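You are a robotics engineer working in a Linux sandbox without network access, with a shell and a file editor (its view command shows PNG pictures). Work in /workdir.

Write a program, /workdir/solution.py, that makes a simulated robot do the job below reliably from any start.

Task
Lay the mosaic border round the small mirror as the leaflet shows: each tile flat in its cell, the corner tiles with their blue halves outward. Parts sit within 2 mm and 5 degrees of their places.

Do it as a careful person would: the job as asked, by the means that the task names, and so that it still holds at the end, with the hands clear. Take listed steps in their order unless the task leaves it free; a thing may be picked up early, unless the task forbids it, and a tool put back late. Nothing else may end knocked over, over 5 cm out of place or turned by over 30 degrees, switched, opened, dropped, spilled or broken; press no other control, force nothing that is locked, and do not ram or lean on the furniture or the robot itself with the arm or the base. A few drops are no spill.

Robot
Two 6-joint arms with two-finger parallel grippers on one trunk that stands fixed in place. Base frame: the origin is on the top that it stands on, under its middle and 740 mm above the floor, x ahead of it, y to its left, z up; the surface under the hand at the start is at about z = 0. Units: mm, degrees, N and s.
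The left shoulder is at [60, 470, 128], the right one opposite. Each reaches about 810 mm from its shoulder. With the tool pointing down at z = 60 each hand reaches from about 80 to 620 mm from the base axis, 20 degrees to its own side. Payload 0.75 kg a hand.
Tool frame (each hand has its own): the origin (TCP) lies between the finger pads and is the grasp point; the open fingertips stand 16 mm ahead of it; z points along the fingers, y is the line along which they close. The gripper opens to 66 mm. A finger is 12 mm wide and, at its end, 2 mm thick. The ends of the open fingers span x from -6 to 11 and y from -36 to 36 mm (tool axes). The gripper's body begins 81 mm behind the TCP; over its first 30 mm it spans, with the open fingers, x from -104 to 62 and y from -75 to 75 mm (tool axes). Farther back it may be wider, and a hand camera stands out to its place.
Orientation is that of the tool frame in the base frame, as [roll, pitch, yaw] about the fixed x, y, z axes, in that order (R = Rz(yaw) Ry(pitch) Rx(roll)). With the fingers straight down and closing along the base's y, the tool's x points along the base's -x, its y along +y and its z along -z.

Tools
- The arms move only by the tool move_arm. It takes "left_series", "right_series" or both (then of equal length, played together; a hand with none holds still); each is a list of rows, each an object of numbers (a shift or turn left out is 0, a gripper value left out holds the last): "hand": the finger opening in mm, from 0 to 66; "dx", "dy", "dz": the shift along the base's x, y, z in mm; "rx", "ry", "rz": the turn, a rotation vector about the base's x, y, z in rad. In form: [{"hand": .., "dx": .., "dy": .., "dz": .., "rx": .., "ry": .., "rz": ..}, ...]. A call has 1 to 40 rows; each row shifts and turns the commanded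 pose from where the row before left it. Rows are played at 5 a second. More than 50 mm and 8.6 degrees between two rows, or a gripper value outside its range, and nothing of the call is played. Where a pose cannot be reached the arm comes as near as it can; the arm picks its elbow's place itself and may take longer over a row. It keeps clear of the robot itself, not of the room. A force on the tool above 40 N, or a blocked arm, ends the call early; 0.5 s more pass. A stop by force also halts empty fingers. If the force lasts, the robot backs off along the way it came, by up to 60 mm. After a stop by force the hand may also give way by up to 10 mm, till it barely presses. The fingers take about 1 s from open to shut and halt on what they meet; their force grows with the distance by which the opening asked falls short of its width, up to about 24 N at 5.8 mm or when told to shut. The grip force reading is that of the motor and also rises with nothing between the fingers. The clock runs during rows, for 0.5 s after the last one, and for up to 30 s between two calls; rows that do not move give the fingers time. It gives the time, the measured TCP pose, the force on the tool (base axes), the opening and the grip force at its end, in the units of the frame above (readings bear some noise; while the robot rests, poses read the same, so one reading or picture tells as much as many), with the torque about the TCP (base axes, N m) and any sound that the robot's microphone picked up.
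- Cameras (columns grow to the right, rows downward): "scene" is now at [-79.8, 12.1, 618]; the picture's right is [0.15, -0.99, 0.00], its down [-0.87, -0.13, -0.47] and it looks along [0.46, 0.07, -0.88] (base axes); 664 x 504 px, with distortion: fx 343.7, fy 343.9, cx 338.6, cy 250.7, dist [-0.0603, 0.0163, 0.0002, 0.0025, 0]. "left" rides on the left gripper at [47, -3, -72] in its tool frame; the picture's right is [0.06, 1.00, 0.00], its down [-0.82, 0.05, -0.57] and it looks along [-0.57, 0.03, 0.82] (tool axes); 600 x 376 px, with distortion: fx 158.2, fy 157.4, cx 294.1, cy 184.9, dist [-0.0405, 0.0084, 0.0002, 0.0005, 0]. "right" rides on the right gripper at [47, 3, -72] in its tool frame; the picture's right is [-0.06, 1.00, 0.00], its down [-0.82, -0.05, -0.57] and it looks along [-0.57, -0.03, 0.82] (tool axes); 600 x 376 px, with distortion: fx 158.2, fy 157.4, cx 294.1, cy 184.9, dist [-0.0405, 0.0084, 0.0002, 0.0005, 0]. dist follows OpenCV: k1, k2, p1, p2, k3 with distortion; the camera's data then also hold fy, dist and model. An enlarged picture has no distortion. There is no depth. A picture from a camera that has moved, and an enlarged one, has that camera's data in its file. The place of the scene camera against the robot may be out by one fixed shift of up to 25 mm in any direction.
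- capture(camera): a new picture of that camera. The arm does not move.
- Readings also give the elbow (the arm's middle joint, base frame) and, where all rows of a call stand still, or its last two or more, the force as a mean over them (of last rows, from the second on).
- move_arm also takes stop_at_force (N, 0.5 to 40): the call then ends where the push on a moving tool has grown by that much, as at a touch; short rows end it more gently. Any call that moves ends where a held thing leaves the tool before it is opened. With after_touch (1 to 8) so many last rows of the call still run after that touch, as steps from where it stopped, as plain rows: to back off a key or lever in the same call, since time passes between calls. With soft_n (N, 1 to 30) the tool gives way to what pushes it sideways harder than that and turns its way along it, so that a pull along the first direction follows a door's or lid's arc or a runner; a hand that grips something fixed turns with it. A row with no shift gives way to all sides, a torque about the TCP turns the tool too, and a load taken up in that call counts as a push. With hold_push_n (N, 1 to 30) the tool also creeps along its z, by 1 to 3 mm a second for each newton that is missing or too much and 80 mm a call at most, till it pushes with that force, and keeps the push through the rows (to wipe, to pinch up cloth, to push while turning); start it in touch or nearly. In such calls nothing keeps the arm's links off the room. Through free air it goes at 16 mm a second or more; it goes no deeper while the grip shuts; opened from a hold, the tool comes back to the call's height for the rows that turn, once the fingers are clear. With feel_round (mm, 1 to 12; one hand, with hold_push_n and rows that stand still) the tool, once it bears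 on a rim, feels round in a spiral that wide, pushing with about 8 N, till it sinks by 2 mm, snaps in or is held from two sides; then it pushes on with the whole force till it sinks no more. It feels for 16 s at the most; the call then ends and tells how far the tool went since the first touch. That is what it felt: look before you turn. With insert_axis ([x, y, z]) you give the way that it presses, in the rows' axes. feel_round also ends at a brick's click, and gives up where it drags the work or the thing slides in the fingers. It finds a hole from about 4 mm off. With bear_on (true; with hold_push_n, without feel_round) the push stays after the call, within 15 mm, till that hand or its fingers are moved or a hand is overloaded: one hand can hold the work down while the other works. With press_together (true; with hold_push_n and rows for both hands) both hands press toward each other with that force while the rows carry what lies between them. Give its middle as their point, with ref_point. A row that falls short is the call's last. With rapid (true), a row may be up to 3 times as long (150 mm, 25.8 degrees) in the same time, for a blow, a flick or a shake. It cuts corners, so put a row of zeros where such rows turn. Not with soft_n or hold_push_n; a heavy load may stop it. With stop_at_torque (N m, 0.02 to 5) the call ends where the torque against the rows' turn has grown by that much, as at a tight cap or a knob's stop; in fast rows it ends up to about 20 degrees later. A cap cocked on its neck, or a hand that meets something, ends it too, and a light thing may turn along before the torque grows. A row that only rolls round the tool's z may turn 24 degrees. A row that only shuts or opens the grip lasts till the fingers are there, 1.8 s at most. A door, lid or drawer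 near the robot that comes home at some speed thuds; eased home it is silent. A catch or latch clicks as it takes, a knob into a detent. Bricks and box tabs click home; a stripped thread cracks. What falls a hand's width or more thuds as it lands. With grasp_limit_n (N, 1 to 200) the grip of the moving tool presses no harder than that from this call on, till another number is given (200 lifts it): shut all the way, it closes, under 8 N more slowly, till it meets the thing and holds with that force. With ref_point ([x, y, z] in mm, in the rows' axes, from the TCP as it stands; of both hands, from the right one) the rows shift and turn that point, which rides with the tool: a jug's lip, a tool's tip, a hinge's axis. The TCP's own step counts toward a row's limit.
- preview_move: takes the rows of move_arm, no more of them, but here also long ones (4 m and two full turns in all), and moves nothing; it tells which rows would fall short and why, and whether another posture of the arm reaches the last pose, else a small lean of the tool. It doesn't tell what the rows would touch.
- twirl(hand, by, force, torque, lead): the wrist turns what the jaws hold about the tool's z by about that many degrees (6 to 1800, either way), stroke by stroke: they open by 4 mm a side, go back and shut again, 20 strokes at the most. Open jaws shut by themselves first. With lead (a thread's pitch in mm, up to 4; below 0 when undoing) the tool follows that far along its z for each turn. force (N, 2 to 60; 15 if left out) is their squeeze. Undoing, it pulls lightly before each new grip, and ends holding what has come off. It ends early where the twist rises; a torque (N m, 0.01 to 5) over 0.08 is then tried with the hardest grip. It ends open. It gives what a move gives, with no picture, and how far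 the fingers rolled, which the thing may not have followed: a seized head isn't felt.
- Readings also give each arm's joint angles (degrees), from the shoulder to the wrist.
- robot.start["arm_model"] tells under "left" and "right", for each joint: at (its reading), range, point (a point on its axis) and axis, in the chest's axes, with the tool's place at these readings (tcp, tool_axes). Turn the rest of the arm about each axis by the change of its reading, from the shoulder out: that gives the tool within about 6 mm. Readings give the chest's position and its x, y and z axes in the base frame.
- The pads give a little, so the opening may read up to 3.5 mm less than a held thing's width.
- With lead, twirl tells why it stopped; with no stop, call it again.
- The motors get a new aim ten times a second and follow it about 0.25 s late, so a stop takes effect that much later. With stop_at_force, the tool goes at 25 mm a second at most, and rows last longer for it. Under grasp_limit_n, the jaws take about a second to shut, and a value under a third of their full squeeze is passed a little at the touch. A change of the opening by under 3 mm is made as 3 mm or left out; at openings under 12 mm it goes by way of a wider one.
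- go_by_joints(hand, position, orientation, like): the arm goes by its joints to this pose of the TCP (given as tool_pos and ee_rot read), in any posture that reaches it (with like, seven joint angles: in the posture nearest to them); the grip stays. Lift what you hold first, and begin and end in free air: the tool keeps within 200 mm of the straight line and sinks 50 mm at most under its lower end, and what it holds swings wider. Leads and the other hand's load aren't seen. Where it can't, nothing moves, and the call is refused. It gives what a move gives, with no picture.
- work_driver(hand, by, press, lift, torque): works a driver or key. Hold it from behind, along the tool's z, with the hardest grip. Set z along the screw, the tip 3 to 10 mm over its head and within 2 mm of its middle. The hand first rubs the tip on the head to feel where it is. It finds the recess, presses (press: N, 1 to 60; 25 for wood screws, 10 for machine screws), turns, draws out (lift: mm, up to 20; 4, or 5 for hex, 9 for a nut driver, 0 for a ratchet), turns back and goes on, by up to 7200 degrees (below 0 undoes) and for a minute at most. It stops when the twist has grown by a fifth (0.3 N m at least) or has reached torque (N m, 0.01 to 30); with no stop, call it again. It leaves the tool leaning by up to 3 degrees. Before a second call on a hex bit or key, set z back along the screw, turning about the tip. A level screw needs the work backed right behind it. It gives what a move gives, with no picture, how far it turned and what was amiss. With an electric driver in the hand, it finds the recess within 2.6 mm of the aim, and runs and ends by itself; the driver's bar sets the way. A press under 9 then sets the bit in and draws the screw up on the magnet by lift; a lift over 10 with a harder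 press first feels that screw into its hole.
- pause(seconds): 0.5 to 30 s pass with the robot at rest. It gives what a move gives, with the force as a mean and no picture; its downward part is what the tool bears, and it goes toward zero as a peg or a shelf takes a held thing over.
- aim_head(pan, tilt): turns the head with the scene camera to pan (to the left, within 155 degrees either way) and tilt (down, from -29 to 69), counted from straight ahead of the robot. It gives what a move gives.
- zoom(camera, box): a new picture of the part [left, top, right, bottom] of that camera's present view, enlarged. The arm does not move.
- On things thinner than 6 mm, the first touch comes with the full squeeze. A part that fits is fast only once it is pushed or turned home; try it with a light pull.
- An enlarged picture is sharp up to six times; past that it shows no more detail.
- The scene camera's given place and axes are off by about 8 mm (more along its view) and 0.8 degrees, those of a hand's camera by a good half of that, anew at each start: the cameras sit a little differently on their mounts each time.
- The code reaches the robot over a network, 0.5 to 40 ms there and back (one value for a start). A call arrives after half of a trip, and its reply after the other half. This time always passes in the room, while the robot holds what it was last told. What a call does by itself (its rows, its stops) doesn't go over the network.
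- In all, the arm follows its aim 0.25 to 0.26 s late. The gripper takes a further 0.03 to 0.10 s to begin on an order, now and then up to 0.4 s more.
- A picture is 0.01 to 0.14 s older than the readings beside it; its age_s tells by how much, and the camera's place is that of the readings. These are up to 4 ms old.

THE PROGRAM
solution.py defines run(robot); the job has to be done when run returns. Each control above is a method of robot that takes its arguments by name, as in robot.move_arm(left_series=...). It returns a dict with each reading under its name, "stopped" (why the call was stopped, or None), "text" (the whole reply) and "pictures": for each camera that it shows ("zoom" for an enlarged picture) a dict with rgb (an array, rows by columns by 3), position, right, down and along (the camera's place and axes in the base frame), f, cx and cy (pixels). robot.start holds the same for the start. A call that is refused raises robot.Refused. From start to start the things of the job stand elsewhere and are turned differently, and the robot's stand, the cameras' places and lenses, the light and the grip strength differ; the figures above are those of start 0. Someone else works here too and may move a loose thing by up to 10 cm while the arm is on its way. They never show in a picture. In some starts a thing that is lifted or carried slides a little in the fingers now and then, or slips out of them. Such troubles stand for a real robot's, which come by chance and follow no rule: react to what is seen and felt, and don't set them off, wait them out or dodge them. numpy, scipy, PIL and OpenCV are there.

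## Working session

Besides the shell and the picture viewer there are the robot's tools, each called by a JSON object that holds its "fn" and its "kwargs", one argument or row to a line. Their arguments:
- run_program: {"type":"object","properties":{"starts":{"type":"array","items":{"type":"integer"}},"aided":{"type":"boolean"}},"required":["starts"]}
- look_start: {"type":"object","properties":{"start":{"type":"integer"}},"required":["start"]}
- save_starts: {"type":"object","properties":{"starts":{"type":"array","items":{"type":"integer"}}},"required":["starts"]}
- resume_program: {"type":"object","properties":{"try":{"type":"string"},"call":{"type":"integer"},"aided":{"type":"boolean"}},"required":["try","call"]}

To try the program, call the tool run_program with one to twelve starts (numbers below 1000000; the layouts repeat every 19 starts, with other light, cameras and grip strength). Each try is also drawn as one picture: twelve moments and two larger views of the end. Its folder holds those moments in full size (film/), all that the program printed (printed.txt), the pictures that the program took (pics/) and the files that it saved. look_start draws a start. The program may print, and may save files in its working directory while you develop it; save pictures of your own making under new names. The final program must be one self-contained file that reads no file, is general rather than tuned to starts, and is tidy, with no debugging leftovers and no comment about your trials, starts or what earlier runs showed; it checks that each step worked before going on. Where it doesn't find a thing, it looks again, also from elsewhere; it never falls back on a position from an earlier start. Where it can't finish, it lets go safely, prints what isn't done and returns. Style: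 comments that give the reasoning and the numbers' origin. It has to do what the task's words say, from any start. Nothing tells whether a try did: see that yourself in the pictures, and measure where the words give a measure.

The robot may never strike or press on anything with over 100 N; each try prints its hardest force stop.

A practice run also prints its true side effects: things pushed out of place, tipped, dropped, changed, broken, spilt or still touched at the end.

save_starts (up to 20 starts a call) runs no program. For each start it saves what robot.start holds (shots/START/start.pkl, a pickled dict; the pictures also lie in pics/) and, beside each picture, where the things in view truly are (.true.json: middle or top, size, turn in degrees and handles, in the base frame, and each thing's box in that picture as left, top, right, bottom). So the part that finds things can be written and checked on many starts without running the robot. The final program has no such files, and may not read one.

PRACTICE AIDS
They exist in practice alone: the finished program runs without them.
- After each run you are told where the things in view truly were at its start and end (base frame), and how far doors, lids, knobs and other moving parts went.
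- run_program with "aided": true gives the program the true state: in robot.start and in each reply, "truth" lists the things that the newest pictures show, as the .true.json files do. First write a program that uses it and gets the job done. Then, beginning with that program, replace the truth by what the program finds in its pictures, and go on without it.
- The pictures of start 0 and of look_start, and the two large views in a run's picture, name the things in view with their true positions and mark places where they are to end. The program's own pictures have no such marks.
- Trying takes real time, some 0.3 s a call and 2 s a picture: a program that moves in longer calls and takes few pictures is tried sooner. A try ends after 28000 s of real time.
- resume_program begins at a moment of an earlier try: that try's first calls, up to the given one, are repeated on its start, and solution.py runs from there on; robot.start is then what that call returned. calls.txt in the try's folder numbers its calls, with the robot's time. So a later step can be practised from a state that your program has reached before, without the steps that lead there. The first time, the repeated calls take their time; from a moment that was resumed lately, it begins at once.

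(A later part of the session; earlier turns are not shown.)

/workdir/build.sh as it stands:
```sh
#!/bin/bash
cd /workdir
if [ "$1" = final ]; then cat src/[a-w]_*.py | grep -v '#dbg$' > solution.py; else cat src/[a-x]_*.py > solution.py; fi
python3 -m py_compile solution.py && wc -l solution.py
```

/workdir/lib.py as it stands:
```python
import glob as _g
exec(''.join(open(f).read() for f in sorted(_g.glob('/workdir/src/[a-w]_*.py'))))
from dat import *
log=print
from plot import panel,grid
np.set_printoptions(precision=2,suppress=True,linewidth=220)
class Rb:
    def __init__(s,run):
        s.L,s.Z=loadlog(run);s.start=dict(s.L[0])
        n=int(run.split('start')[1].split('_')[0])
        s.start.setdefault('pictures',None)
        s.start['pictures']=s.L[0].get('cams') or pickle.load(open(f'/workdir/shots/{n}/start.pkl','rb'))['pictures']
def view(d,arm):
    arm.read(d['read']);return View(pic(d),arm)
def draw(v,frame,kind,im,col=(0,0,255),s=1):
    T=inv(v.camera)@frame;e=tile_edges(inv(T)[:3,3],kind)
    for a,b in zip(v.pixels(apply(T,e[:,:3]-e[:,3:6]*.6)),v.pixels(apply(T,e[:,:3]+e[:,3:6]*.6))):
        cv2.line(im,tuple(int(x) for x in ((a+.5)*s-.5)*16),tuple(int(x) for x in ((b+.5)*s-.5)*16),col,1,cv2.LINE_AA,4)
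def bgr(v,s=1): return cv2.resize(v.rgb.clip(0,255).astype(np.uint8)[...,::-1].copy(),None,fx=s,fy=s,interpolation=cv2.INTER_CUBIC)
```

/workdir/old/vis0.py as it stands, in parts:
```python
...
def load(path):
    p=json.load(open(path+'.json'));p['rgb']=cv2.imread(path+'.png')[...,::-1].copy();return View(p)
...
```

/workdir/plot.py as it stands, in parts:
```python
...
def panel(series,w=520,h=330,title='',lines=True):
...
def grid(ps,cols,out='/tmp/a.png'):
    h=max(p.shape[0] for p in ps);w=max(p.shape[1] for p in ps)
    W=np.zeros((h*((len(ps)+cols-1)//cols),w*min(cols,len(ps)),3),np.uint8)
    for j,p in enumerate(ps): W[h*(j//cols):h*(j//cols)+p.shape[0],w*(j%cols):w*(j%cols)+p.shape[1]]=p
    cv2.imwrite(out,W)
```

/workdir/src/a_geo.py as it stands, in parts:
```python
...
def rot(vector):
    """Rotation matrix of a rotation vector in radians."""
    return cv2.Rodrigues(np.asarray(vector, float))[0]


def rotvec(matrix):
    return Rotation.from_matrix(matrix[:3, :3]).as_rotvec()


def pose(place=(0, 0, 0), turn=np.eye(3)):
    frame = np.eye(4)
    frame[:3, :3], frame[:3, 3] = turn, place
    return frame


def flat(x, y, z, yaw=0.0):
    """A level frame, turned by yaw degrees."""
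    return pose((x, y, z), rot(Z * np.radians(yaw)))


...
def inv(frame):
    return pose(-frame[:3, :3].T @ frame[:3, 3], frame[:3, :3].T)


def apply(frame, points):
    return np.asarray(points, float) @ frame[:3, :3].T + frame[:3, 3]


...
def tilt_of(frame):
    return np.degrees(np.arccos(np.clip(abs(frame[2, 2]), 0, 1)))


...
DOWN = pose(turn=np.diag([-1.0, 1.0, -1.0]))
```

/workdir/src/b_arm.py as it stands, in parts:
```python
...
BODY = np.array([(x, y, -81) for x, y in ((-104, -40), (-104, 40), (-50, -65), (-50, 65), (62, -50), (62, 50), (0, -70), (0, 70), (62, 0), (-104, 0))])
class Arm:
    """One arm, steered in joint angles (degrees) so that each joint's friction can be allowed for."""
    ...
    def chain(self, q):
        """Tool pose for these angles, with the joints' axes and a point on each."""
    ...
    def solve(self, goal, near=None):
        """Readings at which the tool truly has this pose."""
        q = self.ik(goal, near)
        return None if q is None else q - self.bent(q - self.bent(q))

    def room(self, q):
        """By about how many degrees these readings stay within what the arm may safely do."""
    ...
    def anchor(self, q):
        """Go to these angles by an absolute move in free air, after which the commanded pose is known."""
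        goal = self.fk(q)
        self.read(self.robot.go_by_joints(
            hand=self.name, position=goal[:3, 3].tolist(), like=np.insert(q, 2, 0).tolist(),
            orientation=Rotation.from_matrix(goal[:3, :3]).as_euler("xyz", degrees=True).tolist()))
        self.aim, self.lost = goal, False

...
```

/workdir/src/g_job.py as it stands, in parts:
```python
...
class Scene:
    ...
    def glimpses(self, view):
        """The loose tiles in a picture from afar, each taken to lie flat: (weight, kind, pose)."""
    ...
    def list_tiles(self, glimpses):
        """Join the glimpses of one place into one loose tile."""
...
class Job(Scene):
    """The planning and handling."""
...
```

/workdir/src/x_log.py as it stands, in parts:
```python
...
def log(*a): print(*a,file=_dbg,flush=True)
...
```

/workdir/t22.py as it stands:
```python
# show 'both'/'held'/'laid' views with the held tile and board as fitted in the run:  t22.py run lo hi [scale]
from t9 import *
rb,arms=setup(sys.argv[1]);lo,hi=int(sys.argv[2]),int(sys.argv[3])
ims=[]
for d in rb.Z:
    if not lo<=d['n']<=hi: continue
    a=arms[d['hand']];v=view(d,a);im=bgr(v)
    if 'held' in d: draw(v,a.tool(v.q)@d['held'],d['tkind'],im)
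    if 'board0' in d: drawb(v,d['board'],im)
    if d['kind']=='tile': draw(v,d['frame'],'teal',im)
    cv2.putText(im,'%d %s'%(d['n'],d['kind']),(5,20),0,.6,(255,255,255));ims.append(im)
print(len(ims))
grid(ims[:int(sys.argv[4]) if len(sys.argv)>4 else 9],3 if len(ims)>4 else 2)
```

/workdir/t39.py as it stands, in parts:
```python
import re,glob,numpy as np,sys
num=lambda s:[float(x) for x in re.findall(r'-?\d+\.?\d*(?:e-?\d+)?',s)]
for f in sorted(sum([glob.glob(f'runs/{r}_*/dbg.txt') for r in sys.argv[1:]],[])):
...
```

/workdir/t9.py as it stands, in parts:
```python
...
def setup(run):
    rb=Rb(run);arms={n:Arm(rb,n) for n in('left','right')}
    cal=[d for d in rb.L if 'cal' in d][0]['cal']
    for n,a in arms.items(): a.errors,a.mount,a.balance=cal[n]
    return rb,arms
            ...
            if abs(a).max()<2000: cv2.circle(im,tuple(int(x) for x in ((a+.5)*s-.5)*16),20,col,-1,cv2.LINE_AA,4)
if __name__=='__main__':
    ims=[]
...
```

View /tmp/a.png

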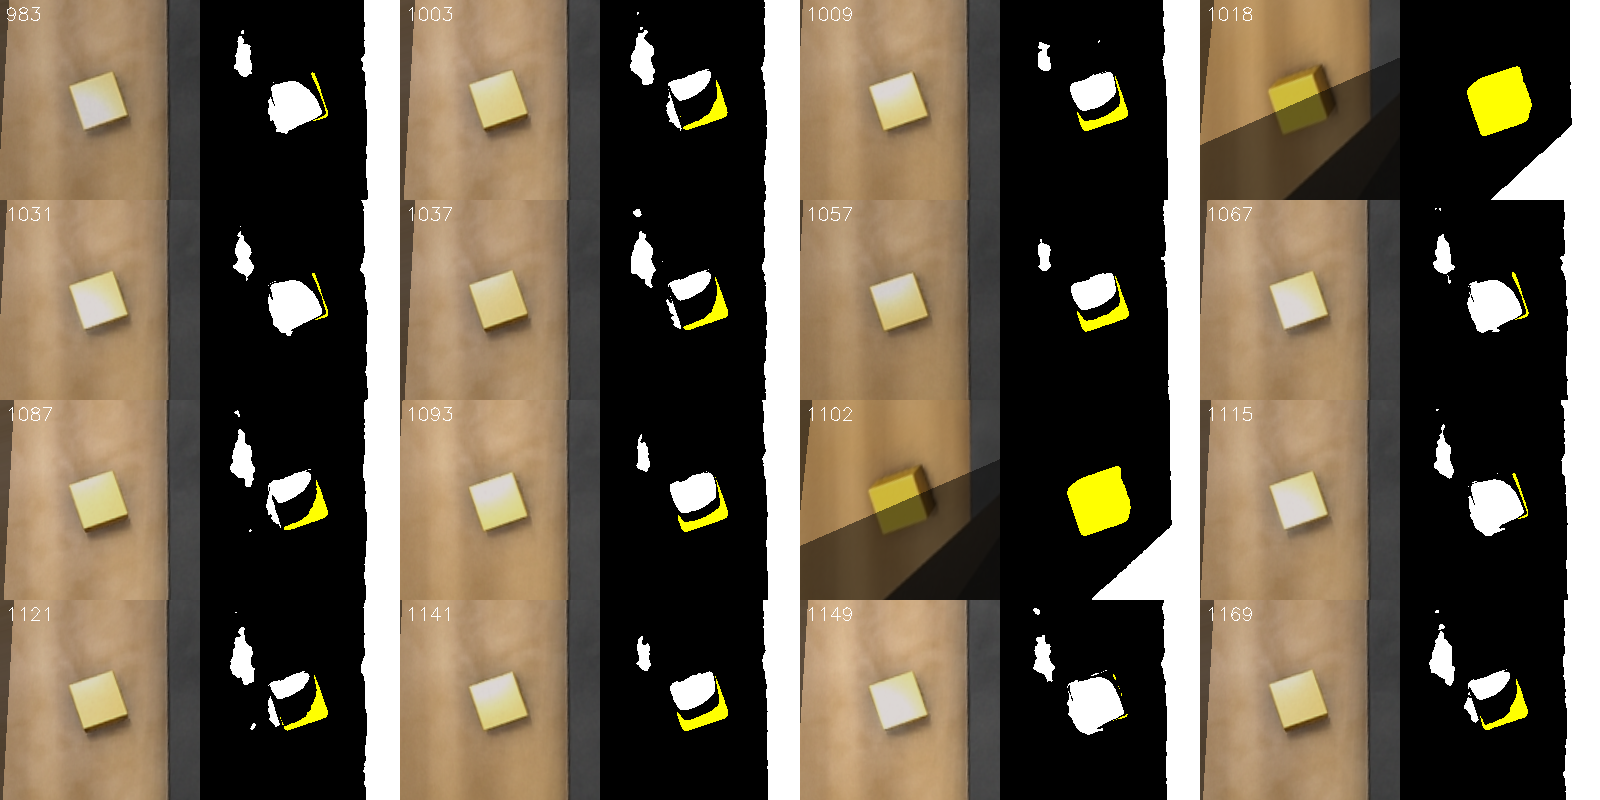

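```bash
cd /workdir && cat > t42.py <<'E'
# survey recall over recorded runs (first survey only)
from t9 import *
import os
def truth_of(rb,hi):
    T=[]
    for d in rb.L[:hi]:
        for t in d.get('truth') or []:
            if 'tile' in t['name'] and all(np.hypot(*(np.array(t['centre'][:2])-u['centre'][:2]))>5 for u in T): T.append(t)
    return T
def one(run):
    rb,arms=setup(run);job=Job.__new__(Job);job.laid={}
    first=[d['n'] for d in rb.Z if d['kind']=='tile'][0];cal=[d['n'] for d in rb.L if 'cal' in d][0]
    job.board=[d for d in rb.Z if d['kind']=='tile'][0]['board']
    V=[d for d in rb.Z if cal<d['n']<first and d['kind'] in('find','survey')][:7]
    G=[g for d in V for g in job.glimpses(view(d,arms[d['hand']]))];job.list_tiles(G)
    T=truth_of(rb,first);used=set();out=[];votes=[]
    for t in T:
        k=t['name'].split()[0].replace('two-colour','corner')
        m=[l for l in job.loose if np.hypot(*(l.frame[:2,3]-t['centre'][:2]))<16]
        used|={id(l) for l in m}
        if not m: out.append('MISS %s %s'%(k,t['centre']))
        elif m[0].kind!=k or m[0].votes<1: out.append('%s %s %s as %s %.1f'%('weak' if m[0].kind==k else 'WRONG',k,t['centre'],m[0].kind,m[0].votes))
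        votes.append(m[0].votes if m else 0)
    false=['%s%s%.1f'%(l.kind,l.frame[:2,3].round(),l.votes) for l in job.loose if id(l) not in used and l.votes>.7]
    return '%s truth %d votes %.0f | %s | false %s'%(run,len(T),sum(votes),'; '.join(out),' '.join(false))
if __name__=='__main__':
    from multiprocessing import Pool
    runs=sys.argv[1:] or sorted(r for r in os.listdir('runs') if r[:3]>='016' and os.path.exists(f'runs/{r}/log.pkl'))
    for s in Pool(2).map(one,runs): print(s)
E
python3 t42.py
```

```text
016_start1 truth 18 votes 35 | weak teal [131.0, 203.0, 6.0] as teal 0.9 | false 
016_start10 truth 15 votes 34 | MISS corner [454.0, 339.0, 13.0] | false white[ 246. -287.]2.0 blue[ 236. -188.]2.0 yellow[ 182. -161.]1.0 white[191. -26.]0.8
016_start12 truth 17 votes 37 | weak yellow [108.0, -99.0, 6.0] as yellow 1.0 | false white[ 302. -251.]3.0
016_start18 truth 15 votes 31 |  | false yellow[370. -20.]3.0 blue[ 243. -226.]2.0
016_start5 truth 16 votes 39 | weak teal [465.0, -267.0, 12.0] as teal 0.8 | false blue[ 213. -287.]2.0 white[ 250. -229.]2.0
016_start7 truth 15 votes 36 | weak corner [472.0, 333.0, 6.0] as corner 0.9; weak teal [465.0, -300.0, 12.0] as teal 0.8 | false yellow[ 339. -142.]4.0 blue[ 254. -258.]2.0 white[ 206. -215.]2.0 white[304. -79.]1.0
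017_start10 truth 15 votes 34 | MISS corner [454.0, 339.0, 13.0] | false blue[ 237. -187.]2.0 yellow[ 183. -160.]1.0 white[ 248. -286.]2.0 white[191. -25.]0.9
017_start12 truth 17 votes 36 |  | false white[ 302. -252.]3.0
017_start18 truth 15 votes 31 | WRONG corner [382.0, -215.0, 16.0] as blue 1.2 | false yellow[370. -18.]4.0 blue[ 243. -225.]1.9
017_start2 truth 15 votes 37 | weak blue [209.0, 331.0, 13.0] as blue 0.5 | false yellow[203. -43.]2.9 white[ 199. -297.]1.7 blue[ 189. -231.]1.8
017_start4 truth 15 votes 37 | weak corner [262.0, 338.0, 13.0] as corner 0.7 | false white[ 421. -283.]2.0 blue[ 242. -300.]2.0
017_start6 truth 15 votes 38 | weak blue [453.0, 341.0, 12.0] as blue 0.5 | false yellow[ 332. -134.]4.0 white[ 285. -258.]3.0 blue[ 220. -298.]2.0
018_start11 truth 15 votes 38 |  | false blue[ 212. -190.]2.0 white[ 272. -113.]3.1 yellow[179. -87.]1.9
018_start13 truth 17 votes 32 | weak corner [159.0, 306.0, 13.0] as corner 0.9; weak corner [193.0, 389.0, 12.0] as corner 0.3; WRONG yellow [124.0, 155.0, 6.0] as white 0.3; weak yellow [411.0, 381.0, 13.0] as yellow 0.4 | false white[ 156. -170.]1.0
018_start14 truth 17 votes 36 | weak yellow [109.0, 116.0, 6.0] as yellow 0.7 | false white[ 216. -310.]1.8
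018_start18 truth 15 votes 31 |  | false yellow[370. -19.]4.0 blue[ 242. -225.]2.0
018_start8 truth 15 votes 37 | weak corner [434.0, 319.0, 16.0] as corner 1.0 | false white[ 417. -284.]2.0 blue[ 226. -228.]2.0 yellow[ 219. -133.]1.6
018_start9 truth 15 votes 37 | weak corner [438.0, 339.0, 13.0] as corner 0.6; weak corner [466.0, 261.0, 11.0] as corner 0.9 | false yellow[ 294. -148.]2.9 blue[ 227. -288.]2.0 white[ 259. -212.]2.0
```

```bash
cd /workdir && ls exp old; grep -l preview exp/* old/* | head; f=$(grep -l preview exp/* | tail -1); cat $f | head -80; ls runs | head -40
```

```text
exp:
e1.py
e2.py
e3.py
e4.py

old:
an1.py
an2.py
an3.py
an4.py
an5.py
e_board_016.py
explib.py
g_job_016.py
kin.py
src1
src_009
vis0.py
002_start1
003_start0
004_start0
005_start0
005_start18
005_start3
005_start6
006_start16
006_start2
007_start2
008_start0
008_start10
008_start12
008_start15
008_start18
008_start3
009_start0
009_start12
009_start3
010_start0
011_start0
012_start0
013_start0
014_start0
014_start3
015_start0
015_start3
016_start1
016_start10
016_start12
016_start18
016_start5
016_start7
017_start10
017_start12
017_start18
017_start2
017_start4
017_start6
018_start11grep: old/src1: Is a directory
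grep: old/src_009: Is a directory
```

```bash
cd /workdir && grep -ln "preview" exp/* old/*.py old/*/* *.py 2>/dev/null; cp solution.py /tmp/sol018.py; cat src/a_geo.py src/b_arm.py src/c_view.py > solution.py; cat >> solution.py <<'E'

import pickle
def run(robot):
    robot.mark=lambda **k:0
    rng=np.random.default_rng(1);out=[]
    arm=Arm(robot,'left');other=Arm(robot,'right')
    other.anchor(other.solve(flat(400,-400,240)@DOWN))
    for batch in range(24):
        yaw0=[-150,-90,-30,30,90,150][batch%6]
        base=flat(260,340,130,yaw0)@DOWN if batch<18 else flat(220,130,130,yaw0)@DOWN
        q0=arm.solve(base)
        if arm.room(q0)<-3: continue
        arm.anchor(q0);n=0
        while n<30:
            if batch<18:
                r,a=rng.uniform(105,215),np.radians(rng.uniform(-100,5));p=np.r_[60+r*np.cos(a),470+r*np.sin(a),rng.choice([5,30,78])]
            else:
                r,a=rng.uniform(75,170),np.radians(rng.uniform(-30,80));p=np.r_[r*np.cos(a),r*np.sin(a),rng.choice([5,30,78])]
            lean=rng.uniform(0,30)*(rng.random()<.75);way=rng.uniform(0,2*np.pi)
            goal=pose(p,rot(np.radians(lean)*np.r_[np.cos(way),np.sin(way),0]))@flat(0,0,0,yaw0+rng.uniform(-30,30))@DOWN
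            q=arm.solve(goal)
            if q is None or arm.room(q)<-9 or abs(q[5]-q0[5])>120: continue
            n+=1
            row=dict(zip(("dx","dy","dz","rx","ry","rz"),np.r_[goal[:3,3]-base[:3,3],rotvec(goal[:3,:3]@base[:3,:3].T)].tolist()))
            try: text=robot.preview_move(left_series=[row])['text']
            except robot.Refused as e: text='REFUSED '+str(e)
            out.append((goal,q,arm.room(q),text,batch))
    pickle.dump(out,open('prev.pkl','wb'))
E
```

```text
(no output)
```

{"fn": "run_program", "kwargs": {
  "starts": [13],
  "aided": true
}}

```text
start 13: the program ran to its end; ended at 49 s after 652 calls; force stops 0; side effects: none; picture: runs/019_start13/film.png
truly, at the start (base frame, mm): small mirror board middle [285.0, 58.0, 17.0], turned -90.0 degrees; two-colour corner tile middle [159.0, 306.0, 13.0], turned -23.0 degrees; two-colour corner tile middle [355.0, -163.0, 16.0], turned -91.0 degrees; two-colour corner tile middle [343.0, -97.0, 16.0], turned -111.0 degrees; two-colour corner tile middle [193.0, 389.0, 12.0], turned -94.0 degrees; teal mosaic tile middle [260.0, 232.0, 16.0], turned -66.0 degrees; blue mosaic tile middle [393.0, -108.0, 16.0], turned 113.0 degrees; teal mosaic tile middle [371.0, -233.0, 16.0], turned 90.0 degrees; yellow mosaic tile middle [124.0, 155.0, 6.0], turned -19.0 degrees; blue mosaic tile middle [331.0, 302.0, 16.0], turned -83.0 degrees; white mosaic tile middle [345.0, 223.0, 16.0], turned -41.0 degrees; teal mosaic tile middle [204.0, -255.0, 16.0], turned 75.0 degrees; blue mosaic tile middle [285.0, 279.0, 16.0], turned -86.0 degrees; teal mosaic tile middle [133.0, 217.0, 6.0], turned -100.0 degrees; yellow mosaic tile middle [212.0, -74.0, 16.0],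 turned 59.0 degrees; blue mosaic tile middle [201.0, -198.0, 16.0], turned -176.0 degrees
truly, at the end (base frame, mm): small mirror board middle [285.0, 58.0, 17.0], turned -90.0 degrees; two-colour corner tile middle [159.0, 306.0, 13.0], turned -23.0 degrees; two-colour corner tile middle [355.0, -163.0, 16.0], turned -91.0 degrees; two-colour corner tile middle [343.0, -97.0, 16.0], turned -111.0 degrees; two-colour corner tile middle [193.0, 389.0, 12.0], turned -94.0 degrees; teal mosaic tile middle [260.0, 232.0, 16.0], turned -66.0 degrees; blue mosaic tile middle [393.0, -108.0, 16.0], turned 113.0 degrees; teal mosaic tile middle [371.0, -233.0, 16.0], turned 90.0 degrees; yellow mosaic tile middle [124.0, 155.0, 6.0], turned -19.0 degrees; blue mosaic tile middle [331.0, 302.0, 16.0], turned -83.0 degrees; white mosaic tile middle [345.0, 223.0, 16.0], turned -41.0 degrees; teal mosaic tile middle [204.0, -255.0, 16.0], turned 75.0 degrees; blue mosaic tile middle [285.0, 279.0, 16.0], turned -86.0 degrees; teal mosaic tile middle [133.0, 217.0, 6.0], turned -100.0 degrees; yellow mosaic tile middle [212.0, -74.0, 16.0], turned 59.0 degrees; blue mosaic tile middle [201.0, -198.0, 16.0], turned -176.0 degrees
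```

```bash
cd /workdir && ./build.sh && cat > t43.py <<'E'
from t9 import *
import re,collections
P=pickle.load(open('runs/019_start13/prev.pkl','rb'))
C=collections.Counter(re.sub(r'-?\d+\.?\d*','#',t)[:330] for _,_,_,t,_ in P)
for k,v in C.most_common(14): print(v,repr(k))
E
python3 t43.py
```

```text
1626 solution.py
412 'every row is in reach'
117 "left hand would fall short: row # (row #: the arm would meet the robot's body; short by # mm and # degrees; no clear posture reaches the last pose from here; it does with the tool turned by [#, #, #] degrees about the base axes)"
98 "left hand would fall short: row # (row #: the arm would meet the robot's body; short by # mm and # degrees; no clear posture reaches the last pose from here)"
1 'left hand would fall short: row # (row #: joint # at its end (# is at the shoulder); short by # mm and # degrees; another posture of the arm reaches the last pose)'
1 "left hand would fall short: row # (row #: the arm would meet the robot's body; short by # mm and # degrees; another posture of the arm reaches the last pose)"
1 'left hand would fall short: row # (row #: joint # at its end (# is at the shoulder); short by # mm and # degrees; no clear posture reaches the last pose from here; it does with the tool turned by [#, #, #] degrees about the base axes)'
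```

```bash
cd /workdir && cat > t43.py <<'E'
from t9 import *
import re,collections
P=pickle.load(open('runs/019_start13/prev.pkl','rb'))
rb,arms=setup('018_start13');arm=arms['left'];arm.errors=np.zeros(8)
ok=np.array([t.startswith('every') for _,_,_,t,_ in P]);room=np.array([p[2] for p in P]);near=np.array([p[4]<18 for p in P]);Q=np.array([p[1] for p in P]);G=np.array([p[0] for p in P])
for name,m in (('shoulder',near),('trunk',~near)):
    print(name,[(lo,'%d/%d'%(ok[m&(room>lo)&(room<=lo+2)].sum(),(m&(room>lo)&(room<=lo+2)).sum())) for lo in range(-10,16,2)])
body=np.array([apply(g,BODY) for g in G]);wr=np.array([arm.chain(q)[2] for q in Q])
ds=np.linalg.norm(body[...,:2]-arm.shoulder[:2],axis=2).min(1);dw=np.linalg.norm(wr[:,4,:2]-arm.shoulder[:2],axis=1)
dt=np.linalg.norm(body[...,:2],axis=2).min(1);dtw=np.linalg.norm(wr[:,4,:2],axis=1);r=np.linalg.norm(G[:,:2,3]-arm.shoulder[:2],axis=1)
S=lambda a,b,m,t:panel([(a[m&ok],b[m&ok]),(a[m&~ok],b[m&~ok])],title=t,lines=False)
grid([S(Q[:,2],ds,near,'elbow vs body dist'),S(dw,ds,near,'wrist dist vs body dist'),S(Q[:,2],Q[:,1],near,'elbow vs shoulder'),S(dw,r,near,'wrist dist vs tcp dist'),S(Q[:,4],ds,near,'j4 vs body'),S(dtw,dt,~near,'trunk wrist vs body')],3)
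print(arm.points,arm.at)
E
python3 t43.py
```

```text
shoulder [(-10, '1/10'), (-8, '7/34'), (-6, '13/39'), (-4, '20/43'), (-2, '24/58'), (0, '37/65'), (2, '27/47'), (4, '28/42'), (6, '28/35'), (8, '36/39'), (10, '34/34'), (12, '3/3'), (14, '1/1')]
trunk [(-10, '6/11'), (-8, '6/14'), (-6, '18/24'), (-4, '16/19'), (-2, '25/30'), (0, '16/16'), (2, '20/20'), (4, '14/14'), (6, '11/11'), (8, '9/9'), (10, '10/10'), (12, '1/1'), (14, '1/1')]
[[ 60.1 470.1  79.9]
 [ 60.1 470.1 127.9]
 [138.6 330.8 388.7]
 [233.1 163.2 443.2]
 [280.3  79.4 470.4]
 [279.6  80.2 365.7]] [ 60.59  20.28  53.91   0.11 106.39  60.46]
```

View /tmp/a.png

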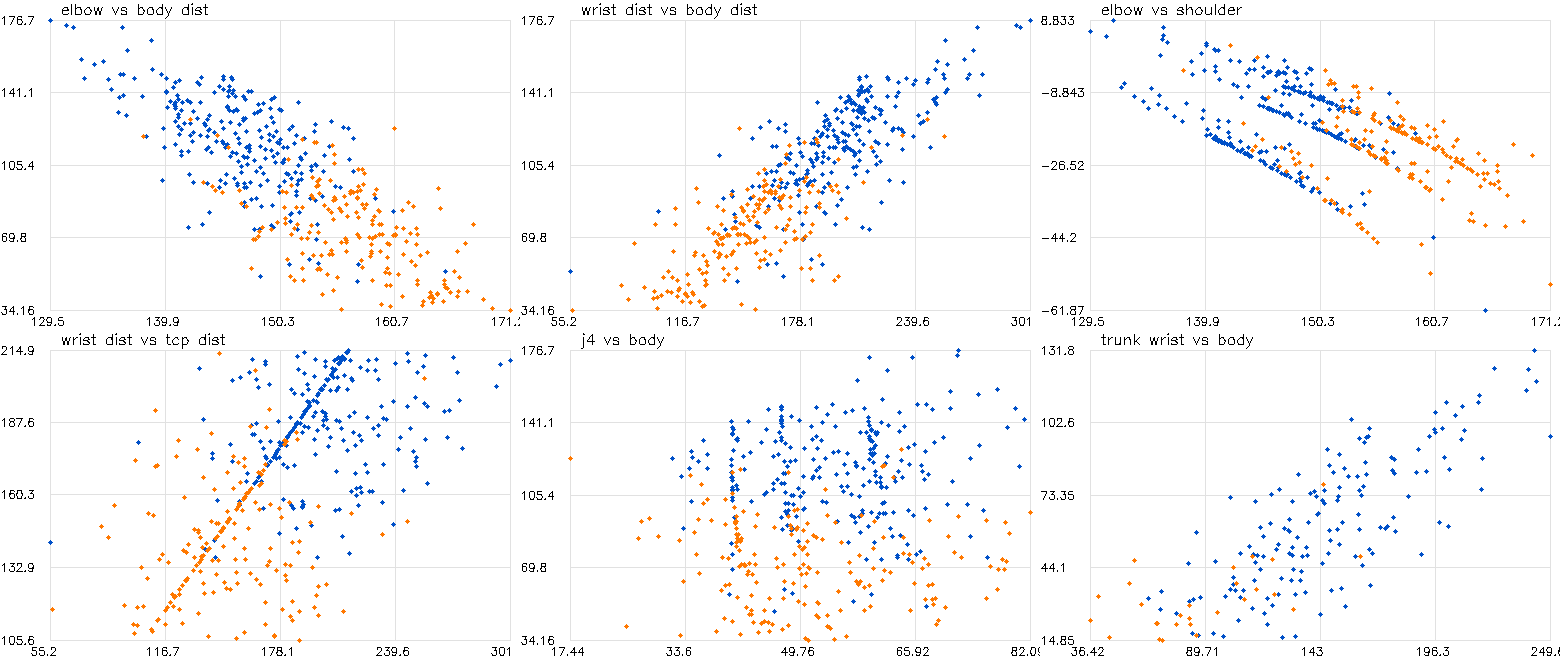

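```bash
cd /workdir && cat > t44.py <<'E'
from t9 import *
from scipy.optimize import minimize,differential_evolution
P=pickle.load(open('runs/019_start13/prev.pkl','rb'))
rb,arms=setup('018_start13');arm=arms['left'];arm.errors=np.zeros(8)
P=[p for p in P if p[4]<18 and 'joint' not in p[3]]
ok=np.array([t.startswith('every') for _,_,_,t,_ in P]);Q=np.array([p[1] for p in P]);G=np.array([p[0] for p in P])
S=lambda a,b,m,t:panel([(a[m&ok],b[m&ok]),(a[m&~ok],b[m&~ok])],title=t,lines=False,w=520,h=480)
sh=np.array([apply(inv(g),arm.shoulder) for g in G])
ps=[]
for lo,hi in ((-300,-130),(-130,-95),(-95,-60),(-60,100)): ps.append(S(sh[:,0],sh[:,1],(sh[:,2]>lo)&(sh[:,2]<=hi),'shoulder in tool xy, z %d..%d'%(lo,hi)))
ps.append(S(sh[:,2],np.hypot(sh[:,0],sh[:,1]),ok|True,'z vs radius'))
grid(ps,3)
E
python3 t44.py
```

```text
(no output)
```

View /tmp/a.png

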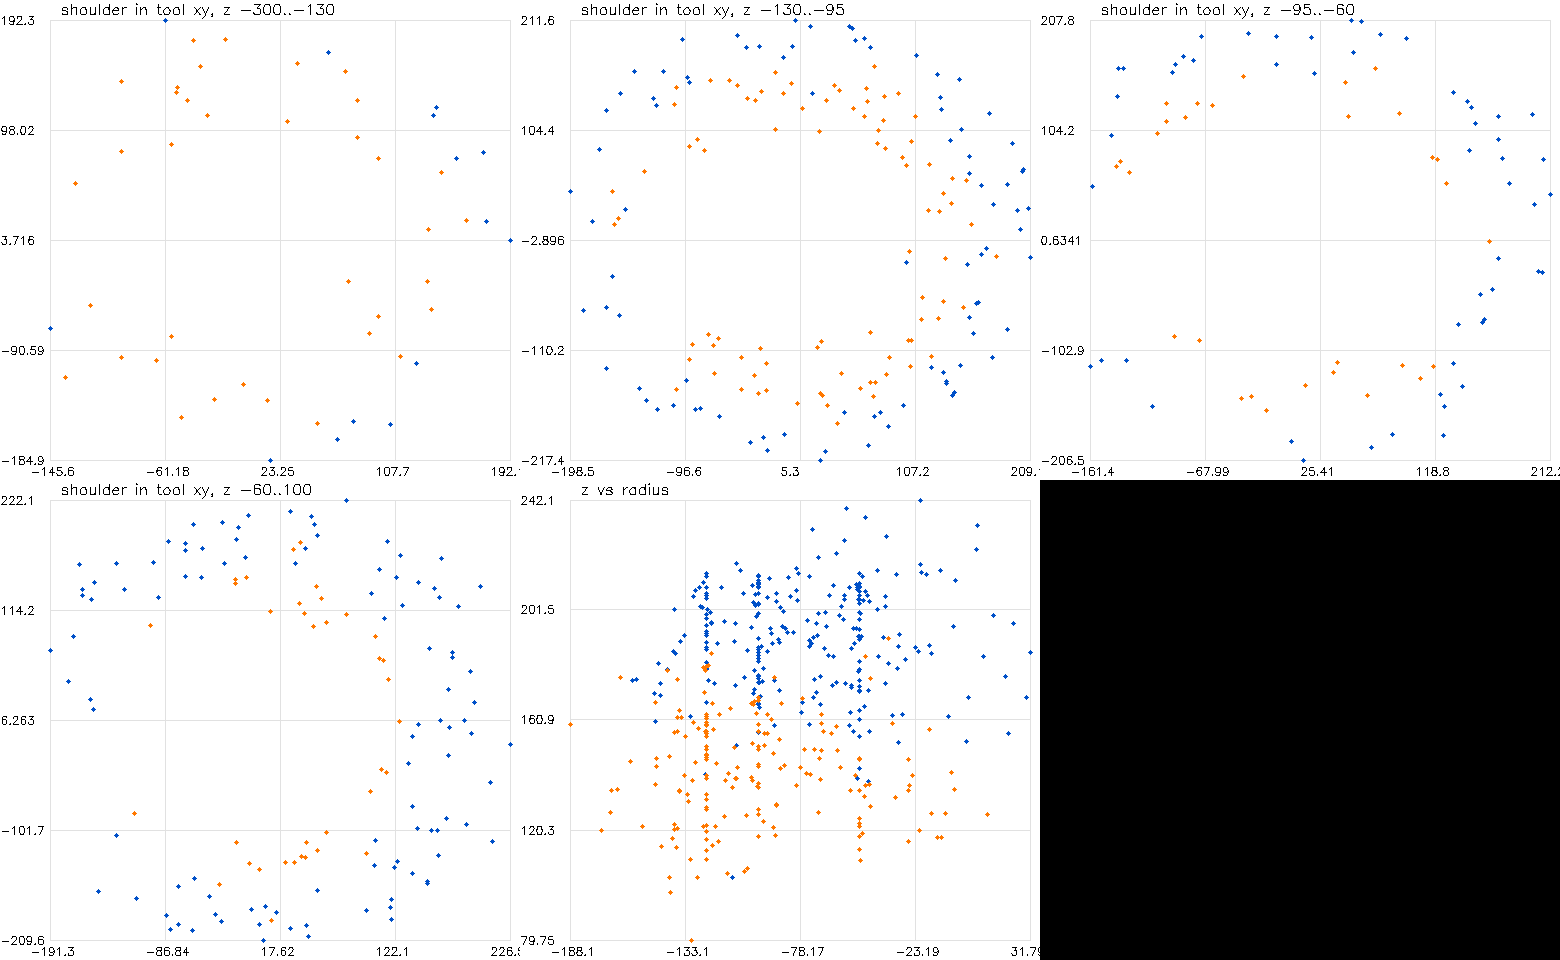

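```bash
cd /workdir && cat >> t44.py <<'E'
for a,b in ((135,.25),(130,.3),(140,.2)):
    m=np.hypot(sh[:,0],sh[:,1])-a+b*sh[:,2]
    print(a,b,[(lo,'%d/%d'%(ok[(m>lo)&(m<=lo+8)].sum(),((m>lo)&(m<=lo+8)).sum())) for lo in range(-24,56,8)])
m=np.hypot(sh[:,0],sh[:,1])-135+.25*sh[:,2]
for i in np.where((m>12)&~ok)[0]: print(sh[i],G[i][:3,3],Q[i],'%.0f'%tilt_of(G[i]),P[i][3][40:150])
E
python3 t44.py; sed -n 515,532p runs/018_start11/dbg.txt | cut -c1-160; sed -n 490,514p runs/018_start11/dbg.txt | cut -c1-130 | grep -v fits
```

```text
135 0.25 [(-24, '0/23'), (-16, '4/34'), (-8, '5/41'), (0, '10/26'), (8, '24/35'), (16, '25/29'), (24, '31/32'), (32, '37/38'), (40, '38/39'), (48, '31/31')]
130 0.3 [(-24, '0/23'), (-16, '2/35'), (-8, '9/39'), (0, '9/27'), (8, '23/36'), (16, '22/26'), (24, '33/33'), (32, '32/33'), (40, '33/34'), (48, '40/41')]
140 0.2 [(-24, '0/22'), (-16, '4/34'), (-8, '3/37'), (0, '15/31'), (8, '25/36'), (16, '29/33'), (24, '26/27'), (32, '35/36'), (40, '44/45'), (48, '35/35')]
[ 179.23  -18.99 -124.45] [191.62 345.32   5.  ] [ 15.43  -7.32 153.64  34.99  48.11 -42.54] 27 : the arm would meet the robot's body; short by 3.0 mm and 1.0 degrees; no clear posture reaches the last pose
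[  71.22  166.08 -122.9 ] [138.03 307.05   5.  ] [ 64.43 -13.7  153.42   0.07  40.29  66.67] 0 : the arm would meet the robot's body; short by 11.0 mm and 2.0 degrees; no clear posture reaches the last pos
[ 107.4  -130.11  -76.78] [101.33 318.2   30.  ] [ 76.35 -18.2  150.94  -1.52  54.73 -48.75] 8 : the arm would meet the robot's body; short by 13.0 mm and 2.0 degrees; no clear posture reaches the last pos
[   9.54 -190.61  -35.75] [156.45 354.72   5.  ] [ 46.55   2.63 142.18   2.95  64.05 -90.79] 29 : the arm would meet the robot's body; short by 9.0 mm and 2.0 degrees; no clear posture reaches the last pose
[-103.88 -148.38 -121.93] [163.81 322.4    5.  ] [  54.57  -13.55  153.28    0.42   40.55 -125.51] 0 : the arm would meet the robot's body; short by 9.0 mm and 2.0 degrees; no clear posture reaches the last pose
[  38.54 -181.4  -120.51] [234.13 410.73   5.  ] [ 13.08 -12.32 152.37   7.96  41.34 -86.31] 5 : the arm would meet the robot's body; short by 8.0 mm and 0.0 degrees; no clear posture reaches the last pose
[ 70.33 162.14 -90.25] [211.55 433.48   5.  ] [ -6.79  -6.98 151.11  19.82  53.39  44.29] 22 : the arm would meet the robot's body; short by 33.0 mm and 7.0 degrees; no clear posture reaches the last pos
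[ 36.41 180.86 -46.98] [199.98 430.47   5.  ] [ 16.94  -0.32 144.67  -0.9   61.6   79.67] 26 : the arm would meet the robot's body; short by 22.0 mm and 5.0 degrees; no clear posture reaches the last pos
[ -37.56 -155.11  -34.  ] [179.36 370.53  78.  ] [  28.35  -26.85  146.62    9.58   68.01 -116.67] 12 : the arm would meet the robot's body; short by 6.0 mm and 1.0 degrees; no clear posture reaches the last pose
[  96.24 -124.31  -16.19] [192.82 400.28  78.  ] [ 21.01 -22.96 144.23   5.27  71.97 -59.86] 14 : the arm would meet the robot's body; short by 6.0 mm and 1.0 degrees; no clear posture reaches the last pose
[-104.32  145.58 -123.34] [107.44 297.06   5.  ] [ 87.06 -12.85 153.75 -16.75  41.83 142.99] 11 : the arm would meet the robot's body; short by 18.0 mm and 2.0 degrees; no clear posture reaches the last pos
[ 30.03 173.72 -44.38] [213.09 462.51  30.  ] [  2.51 -10.   145.6    0.32  62.85  79.77] 18 : the arm would meet the robot's body; short by 6.0 mm and 1.0 degrees; no clear posture reaches the last pose
   board change [0.16 0.15 0.18] [-0.02  0.02 -0.01] z -0.0 22 22
   down [ 0.45  0.18  1.22 -0.03  0.    0.13] out 0.48 top 1.23 push 0.5
   board change [-0.71 -0.29 -0.06] [-0.02 -0.14  0.15] z -0.1 110 111
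   lie (3, 0) [-0.11 -0.7  -1.21] yaw 0.3 tilt 5.9 0.98 blue 1.00
   board change [-0.01  0.22 -0.02] [-0.03  0.07 -0.07] z -0.1 49 49
   lie (3, 0) [-0.47  0.68  0.73] yaw 0.5 tilt 0.5 0.99 blue 1.00
   check (3, 0) [-0.47 -0.24 -0.3 ] yaw 0.3 tilt 0.5 True True TRUE blue d 5 tilt 0 z [22.0, 33.0]
   LAID (3, 0) TRUE blue d 4 tilt 0 z [22.0, 33.0]
blue [195.6  299.27  16.1 ] call 657
  plan left 0.6 True tool yaw -88 tilt 0
   tile blue [197.31 302.37   4.73] yaw 2.5 tilt 0.4 borne 0.95 sure 1.00 TRUE blue d 3 tilt 0 z [0.0, 11.0]
   again [197.78 301.8    3.86] yaw 92.7 tilt 0.0 borne 0.91
ROBOT SAYS 661 stopped in row 2 (left hand): the force on the tool passed its limit at 47 N (the readings are from after the stop); the commanded pose is now th
TROUBLE stopped in row 2 (left hand): the force on the tool passed its limit at 47 N (the readings are from after the stop); the commanded pose is now the measu
blue [407.42 -93.71  16.1 ] call 665
  plan right 0.5 True tool yaw -97 tilt 0
   tile blue [407.63 -94.41  12.15] yaw 81.9 tilt 1.8 borne 0.71 sure 1.00 TRUE blue d 4 tilt 0 z [10.0, 21.0]
   again [407.01 -92.36  16.89] yaw -7.6 tilt 0.0 borne 0.88
   LAID (0, 1) TRUE two-colour d 31 tilt 0 z [22.0, 33.0]
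blue [348.03 232.76  16.1 ] call 621
  plan left 0.2 True tool yaw -39 tilt 0
   tile blue [348.37 232.92  15.41] yaw 49.6 tilt 0.4 borne 0.91 sure 1.00 TRUE blue d 4 tilt 0 z [10.0, 21.0]
   again [348.72 233.2   14.2 ] yaw 49.8 tilt 0.0 borne 0.63
   tile blue [349.05 233.16  13.47] yaw 49.5 tilt 1.3 borne 0.62 sure 1.00 TRUE blue d 4 tilt 0 z [10.0, 21.0]
   gripped 27.0 off [0.47 1.2  1.13]
   held [ 1.34  0.08 12.53] change [ 0.08 -0.19  1.33] [ 0.43 -0.06 -0.01] borne 0.81 open 27.0
  lay (3, 0) 1
   held [ 1.61  0.1  12.14] change [0.01 0.27 0.39] [ 0.17 -0.    0.04] borne 0.80 open 27.0
   board change [0.21 0.33 0.84] [ 0.39 -0.06  0.02] z 0.6 41 43
   mark (5, 0) [0.52 0.32] was [0.52 0.32] 0.00 0.0
   mark (1, 0) [-0.29  0.18] was [-0.29  0.18] 0.00 0.0
   mark (4, 0) [1.17 0.52] was [0.19 0.72] 0.90 3.7
   mark (2, 0) [0.31 0.1 ] was [0.43 0.17] 0.98 14.9
   held [ 1.33  0.04 12.55] change [-0.06 -0.29 -0.41] [0.11 0.05 0.06] borne 0.79 open 27.0
   board change [ 0.53 -0.   -0.81] [-0.04  0.02 -0.01] z -0.3 22 22
   low [-0.16  0.58  5.57  0.12  0.25  0.15]
   held [ 1.34  0.06 12.54] change [0.02 0.01 0.01] [0.   0.   0.01] borne 0.78 open 27.0
   board change [-0.13 -0.29  0.05] [-0.01 -0.02 -0.04] z -0.2 21 22
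   low [ 0.29  0.21  6.38 -0.36  0.49  0.08]
   held [ 1.22  0.1  12.25] change [ 0.04 -0.11  0.29] [-0.15 -0.07 -0.01] borne 0.84 open 27.0
   board change [ 0.12  0.07 -0.  ] [ 0.02 -0.01 -0.02] z -0.2 23 23
   low [-0.44 -0.45  4.08 -0.3   0.45  0.16]
   held [ 1.2   0.06 12.22] change [-0.04 -0.02  0.03] [-0.02  0.05 -0.04] borne 0.85 open 27.0
```

```bash
cd /workdir && python3 - <<'E'
import pickle,numpy as np
np.set_printoptions(precision=1,suppress=True,linewidth=200)
L=pickle.load(open('/workdir/runs/018_start11/log.pkl','rb'))
for n in range(657,665):
    d=L[n];print(n,d['tag'],d.get('hand'),np.array(d.get('left_tool_pos',0)),d.get('left_ee_rot'),d.get('left_ft_force'),d.get('left_opening'),'q',d.get('q'),'goal',d.get('goal'))
print([{k:round(v,2) for k,v in r.items()} for r in L[661]['kw']['left_series']])
E
python3 t22.py 018_start11 657 664; grep -n "blue \[19" -A8 runs/018_start11/dbg.txt | tail -12 | cut -c1-140
```

```text
657 move_arm left [190.7 289.2  80.2] [-177.3, 3.1, 93.1] [2.3, -4.1, 0.3] 41.9 q [ 50.5 -18.6 138.9   4.7  58.8 -38.9] goal [ 50.5 -18.2 138.9   4.7  59.2 -39.1]
658 zoom left 0 None None None q None goal None
659 move_arm left [193.1 294.6  35.4] [-177.4, 2.3, 94.2] [-0.4, -0.7, 2.7] 41.9 q [ 49.7 -12.3 143.8   4.6  48.3 -39.3] goal [ 49.7 -12.  143.8   4.7  48.1 -39. ]
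660 zoom left 0 None None None q None goal None
661 move_arm left [194.  294.5  26.7] [-177.6, 2.3, 95.1] [-2.4, -0.1, 6.0] 41.2 q [ 49.7 -10.8 144.6   4.5  45.8 -38.5] goal [ 49.7  -9.2 144.9   4.7  44.2 -38.8]
662 move_arm left [191.5 293.1  92.3] [-177.5, 3.1, 93.7] [0.3, -0.6, -4.7] 41.9 q [ 49.9 -20.6 138.    4.3  61.7 -38.6] goal [ 49.7 -19.8 138.    4.6  61.4 -38.5]
663 move_arm left [399.6 390.4 242.9] [-175.3, -0.6, 178.4] [-4.6, 0.1, -4.0] 41.9 q [10.5 -2.1 89.8  4.7 92.2  9. ] goal [10.3 -2.1 90.2  4.7 91.9  9.1]
664 go_by_joints None [399.2 391.3 240.7] [-175.4, -1.0, 178.5] [0.6, -0.1, 3.9] 41.9 q None goal None
[{'dx': 0.29, 'dy': -0.6, 'dz': -10.61, 'rx': 0.0, 'ry': -0.0, 'rz': 0.01}, {'dx': 0.3, 'dy': -0.03, 'dz': -4.74, 'rx': 0.0, 'ry': -0.0, 'rz': 0.0}]
2
532-   again [407.01 -92.36  16.89] yaw -7.6 tilt 0.0 borne 0.88
533-   gripped 27.0 off [ 1.52  1.69 -3.21]
--
611:blue [197.78 301.8    3.86] call 771
612-  plan left 0.9 True tool yaw 3 tilt 0
613-   again [197.49 302.65   4.66] yaw 92.4 tilt 0.0 borne 0.90
614-   again [197.61 303.07   5.  ] yaw 92.8 tilt 0.0 borne 0.93
615-   gripped 27.0 off [-0.63  0.51  0.76]
616-   held [ 2.34  0.07 14.51] change [ 0.07 -0.32 -0.27] [ 0.36 -0.09 -0.18] borne 0.78 open 27.0
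617-  lay (5, 2) 2
618-   held [ 2.58  0.15 14.41] change [0.08 0.24 0.09] [-0.08  0.01  0.09] borne 0.82 open 27.0
619-   board change [ 0.84 -0.4   0.29] [ 0.15 -0.04  0.11] z -0.1 42 43
```

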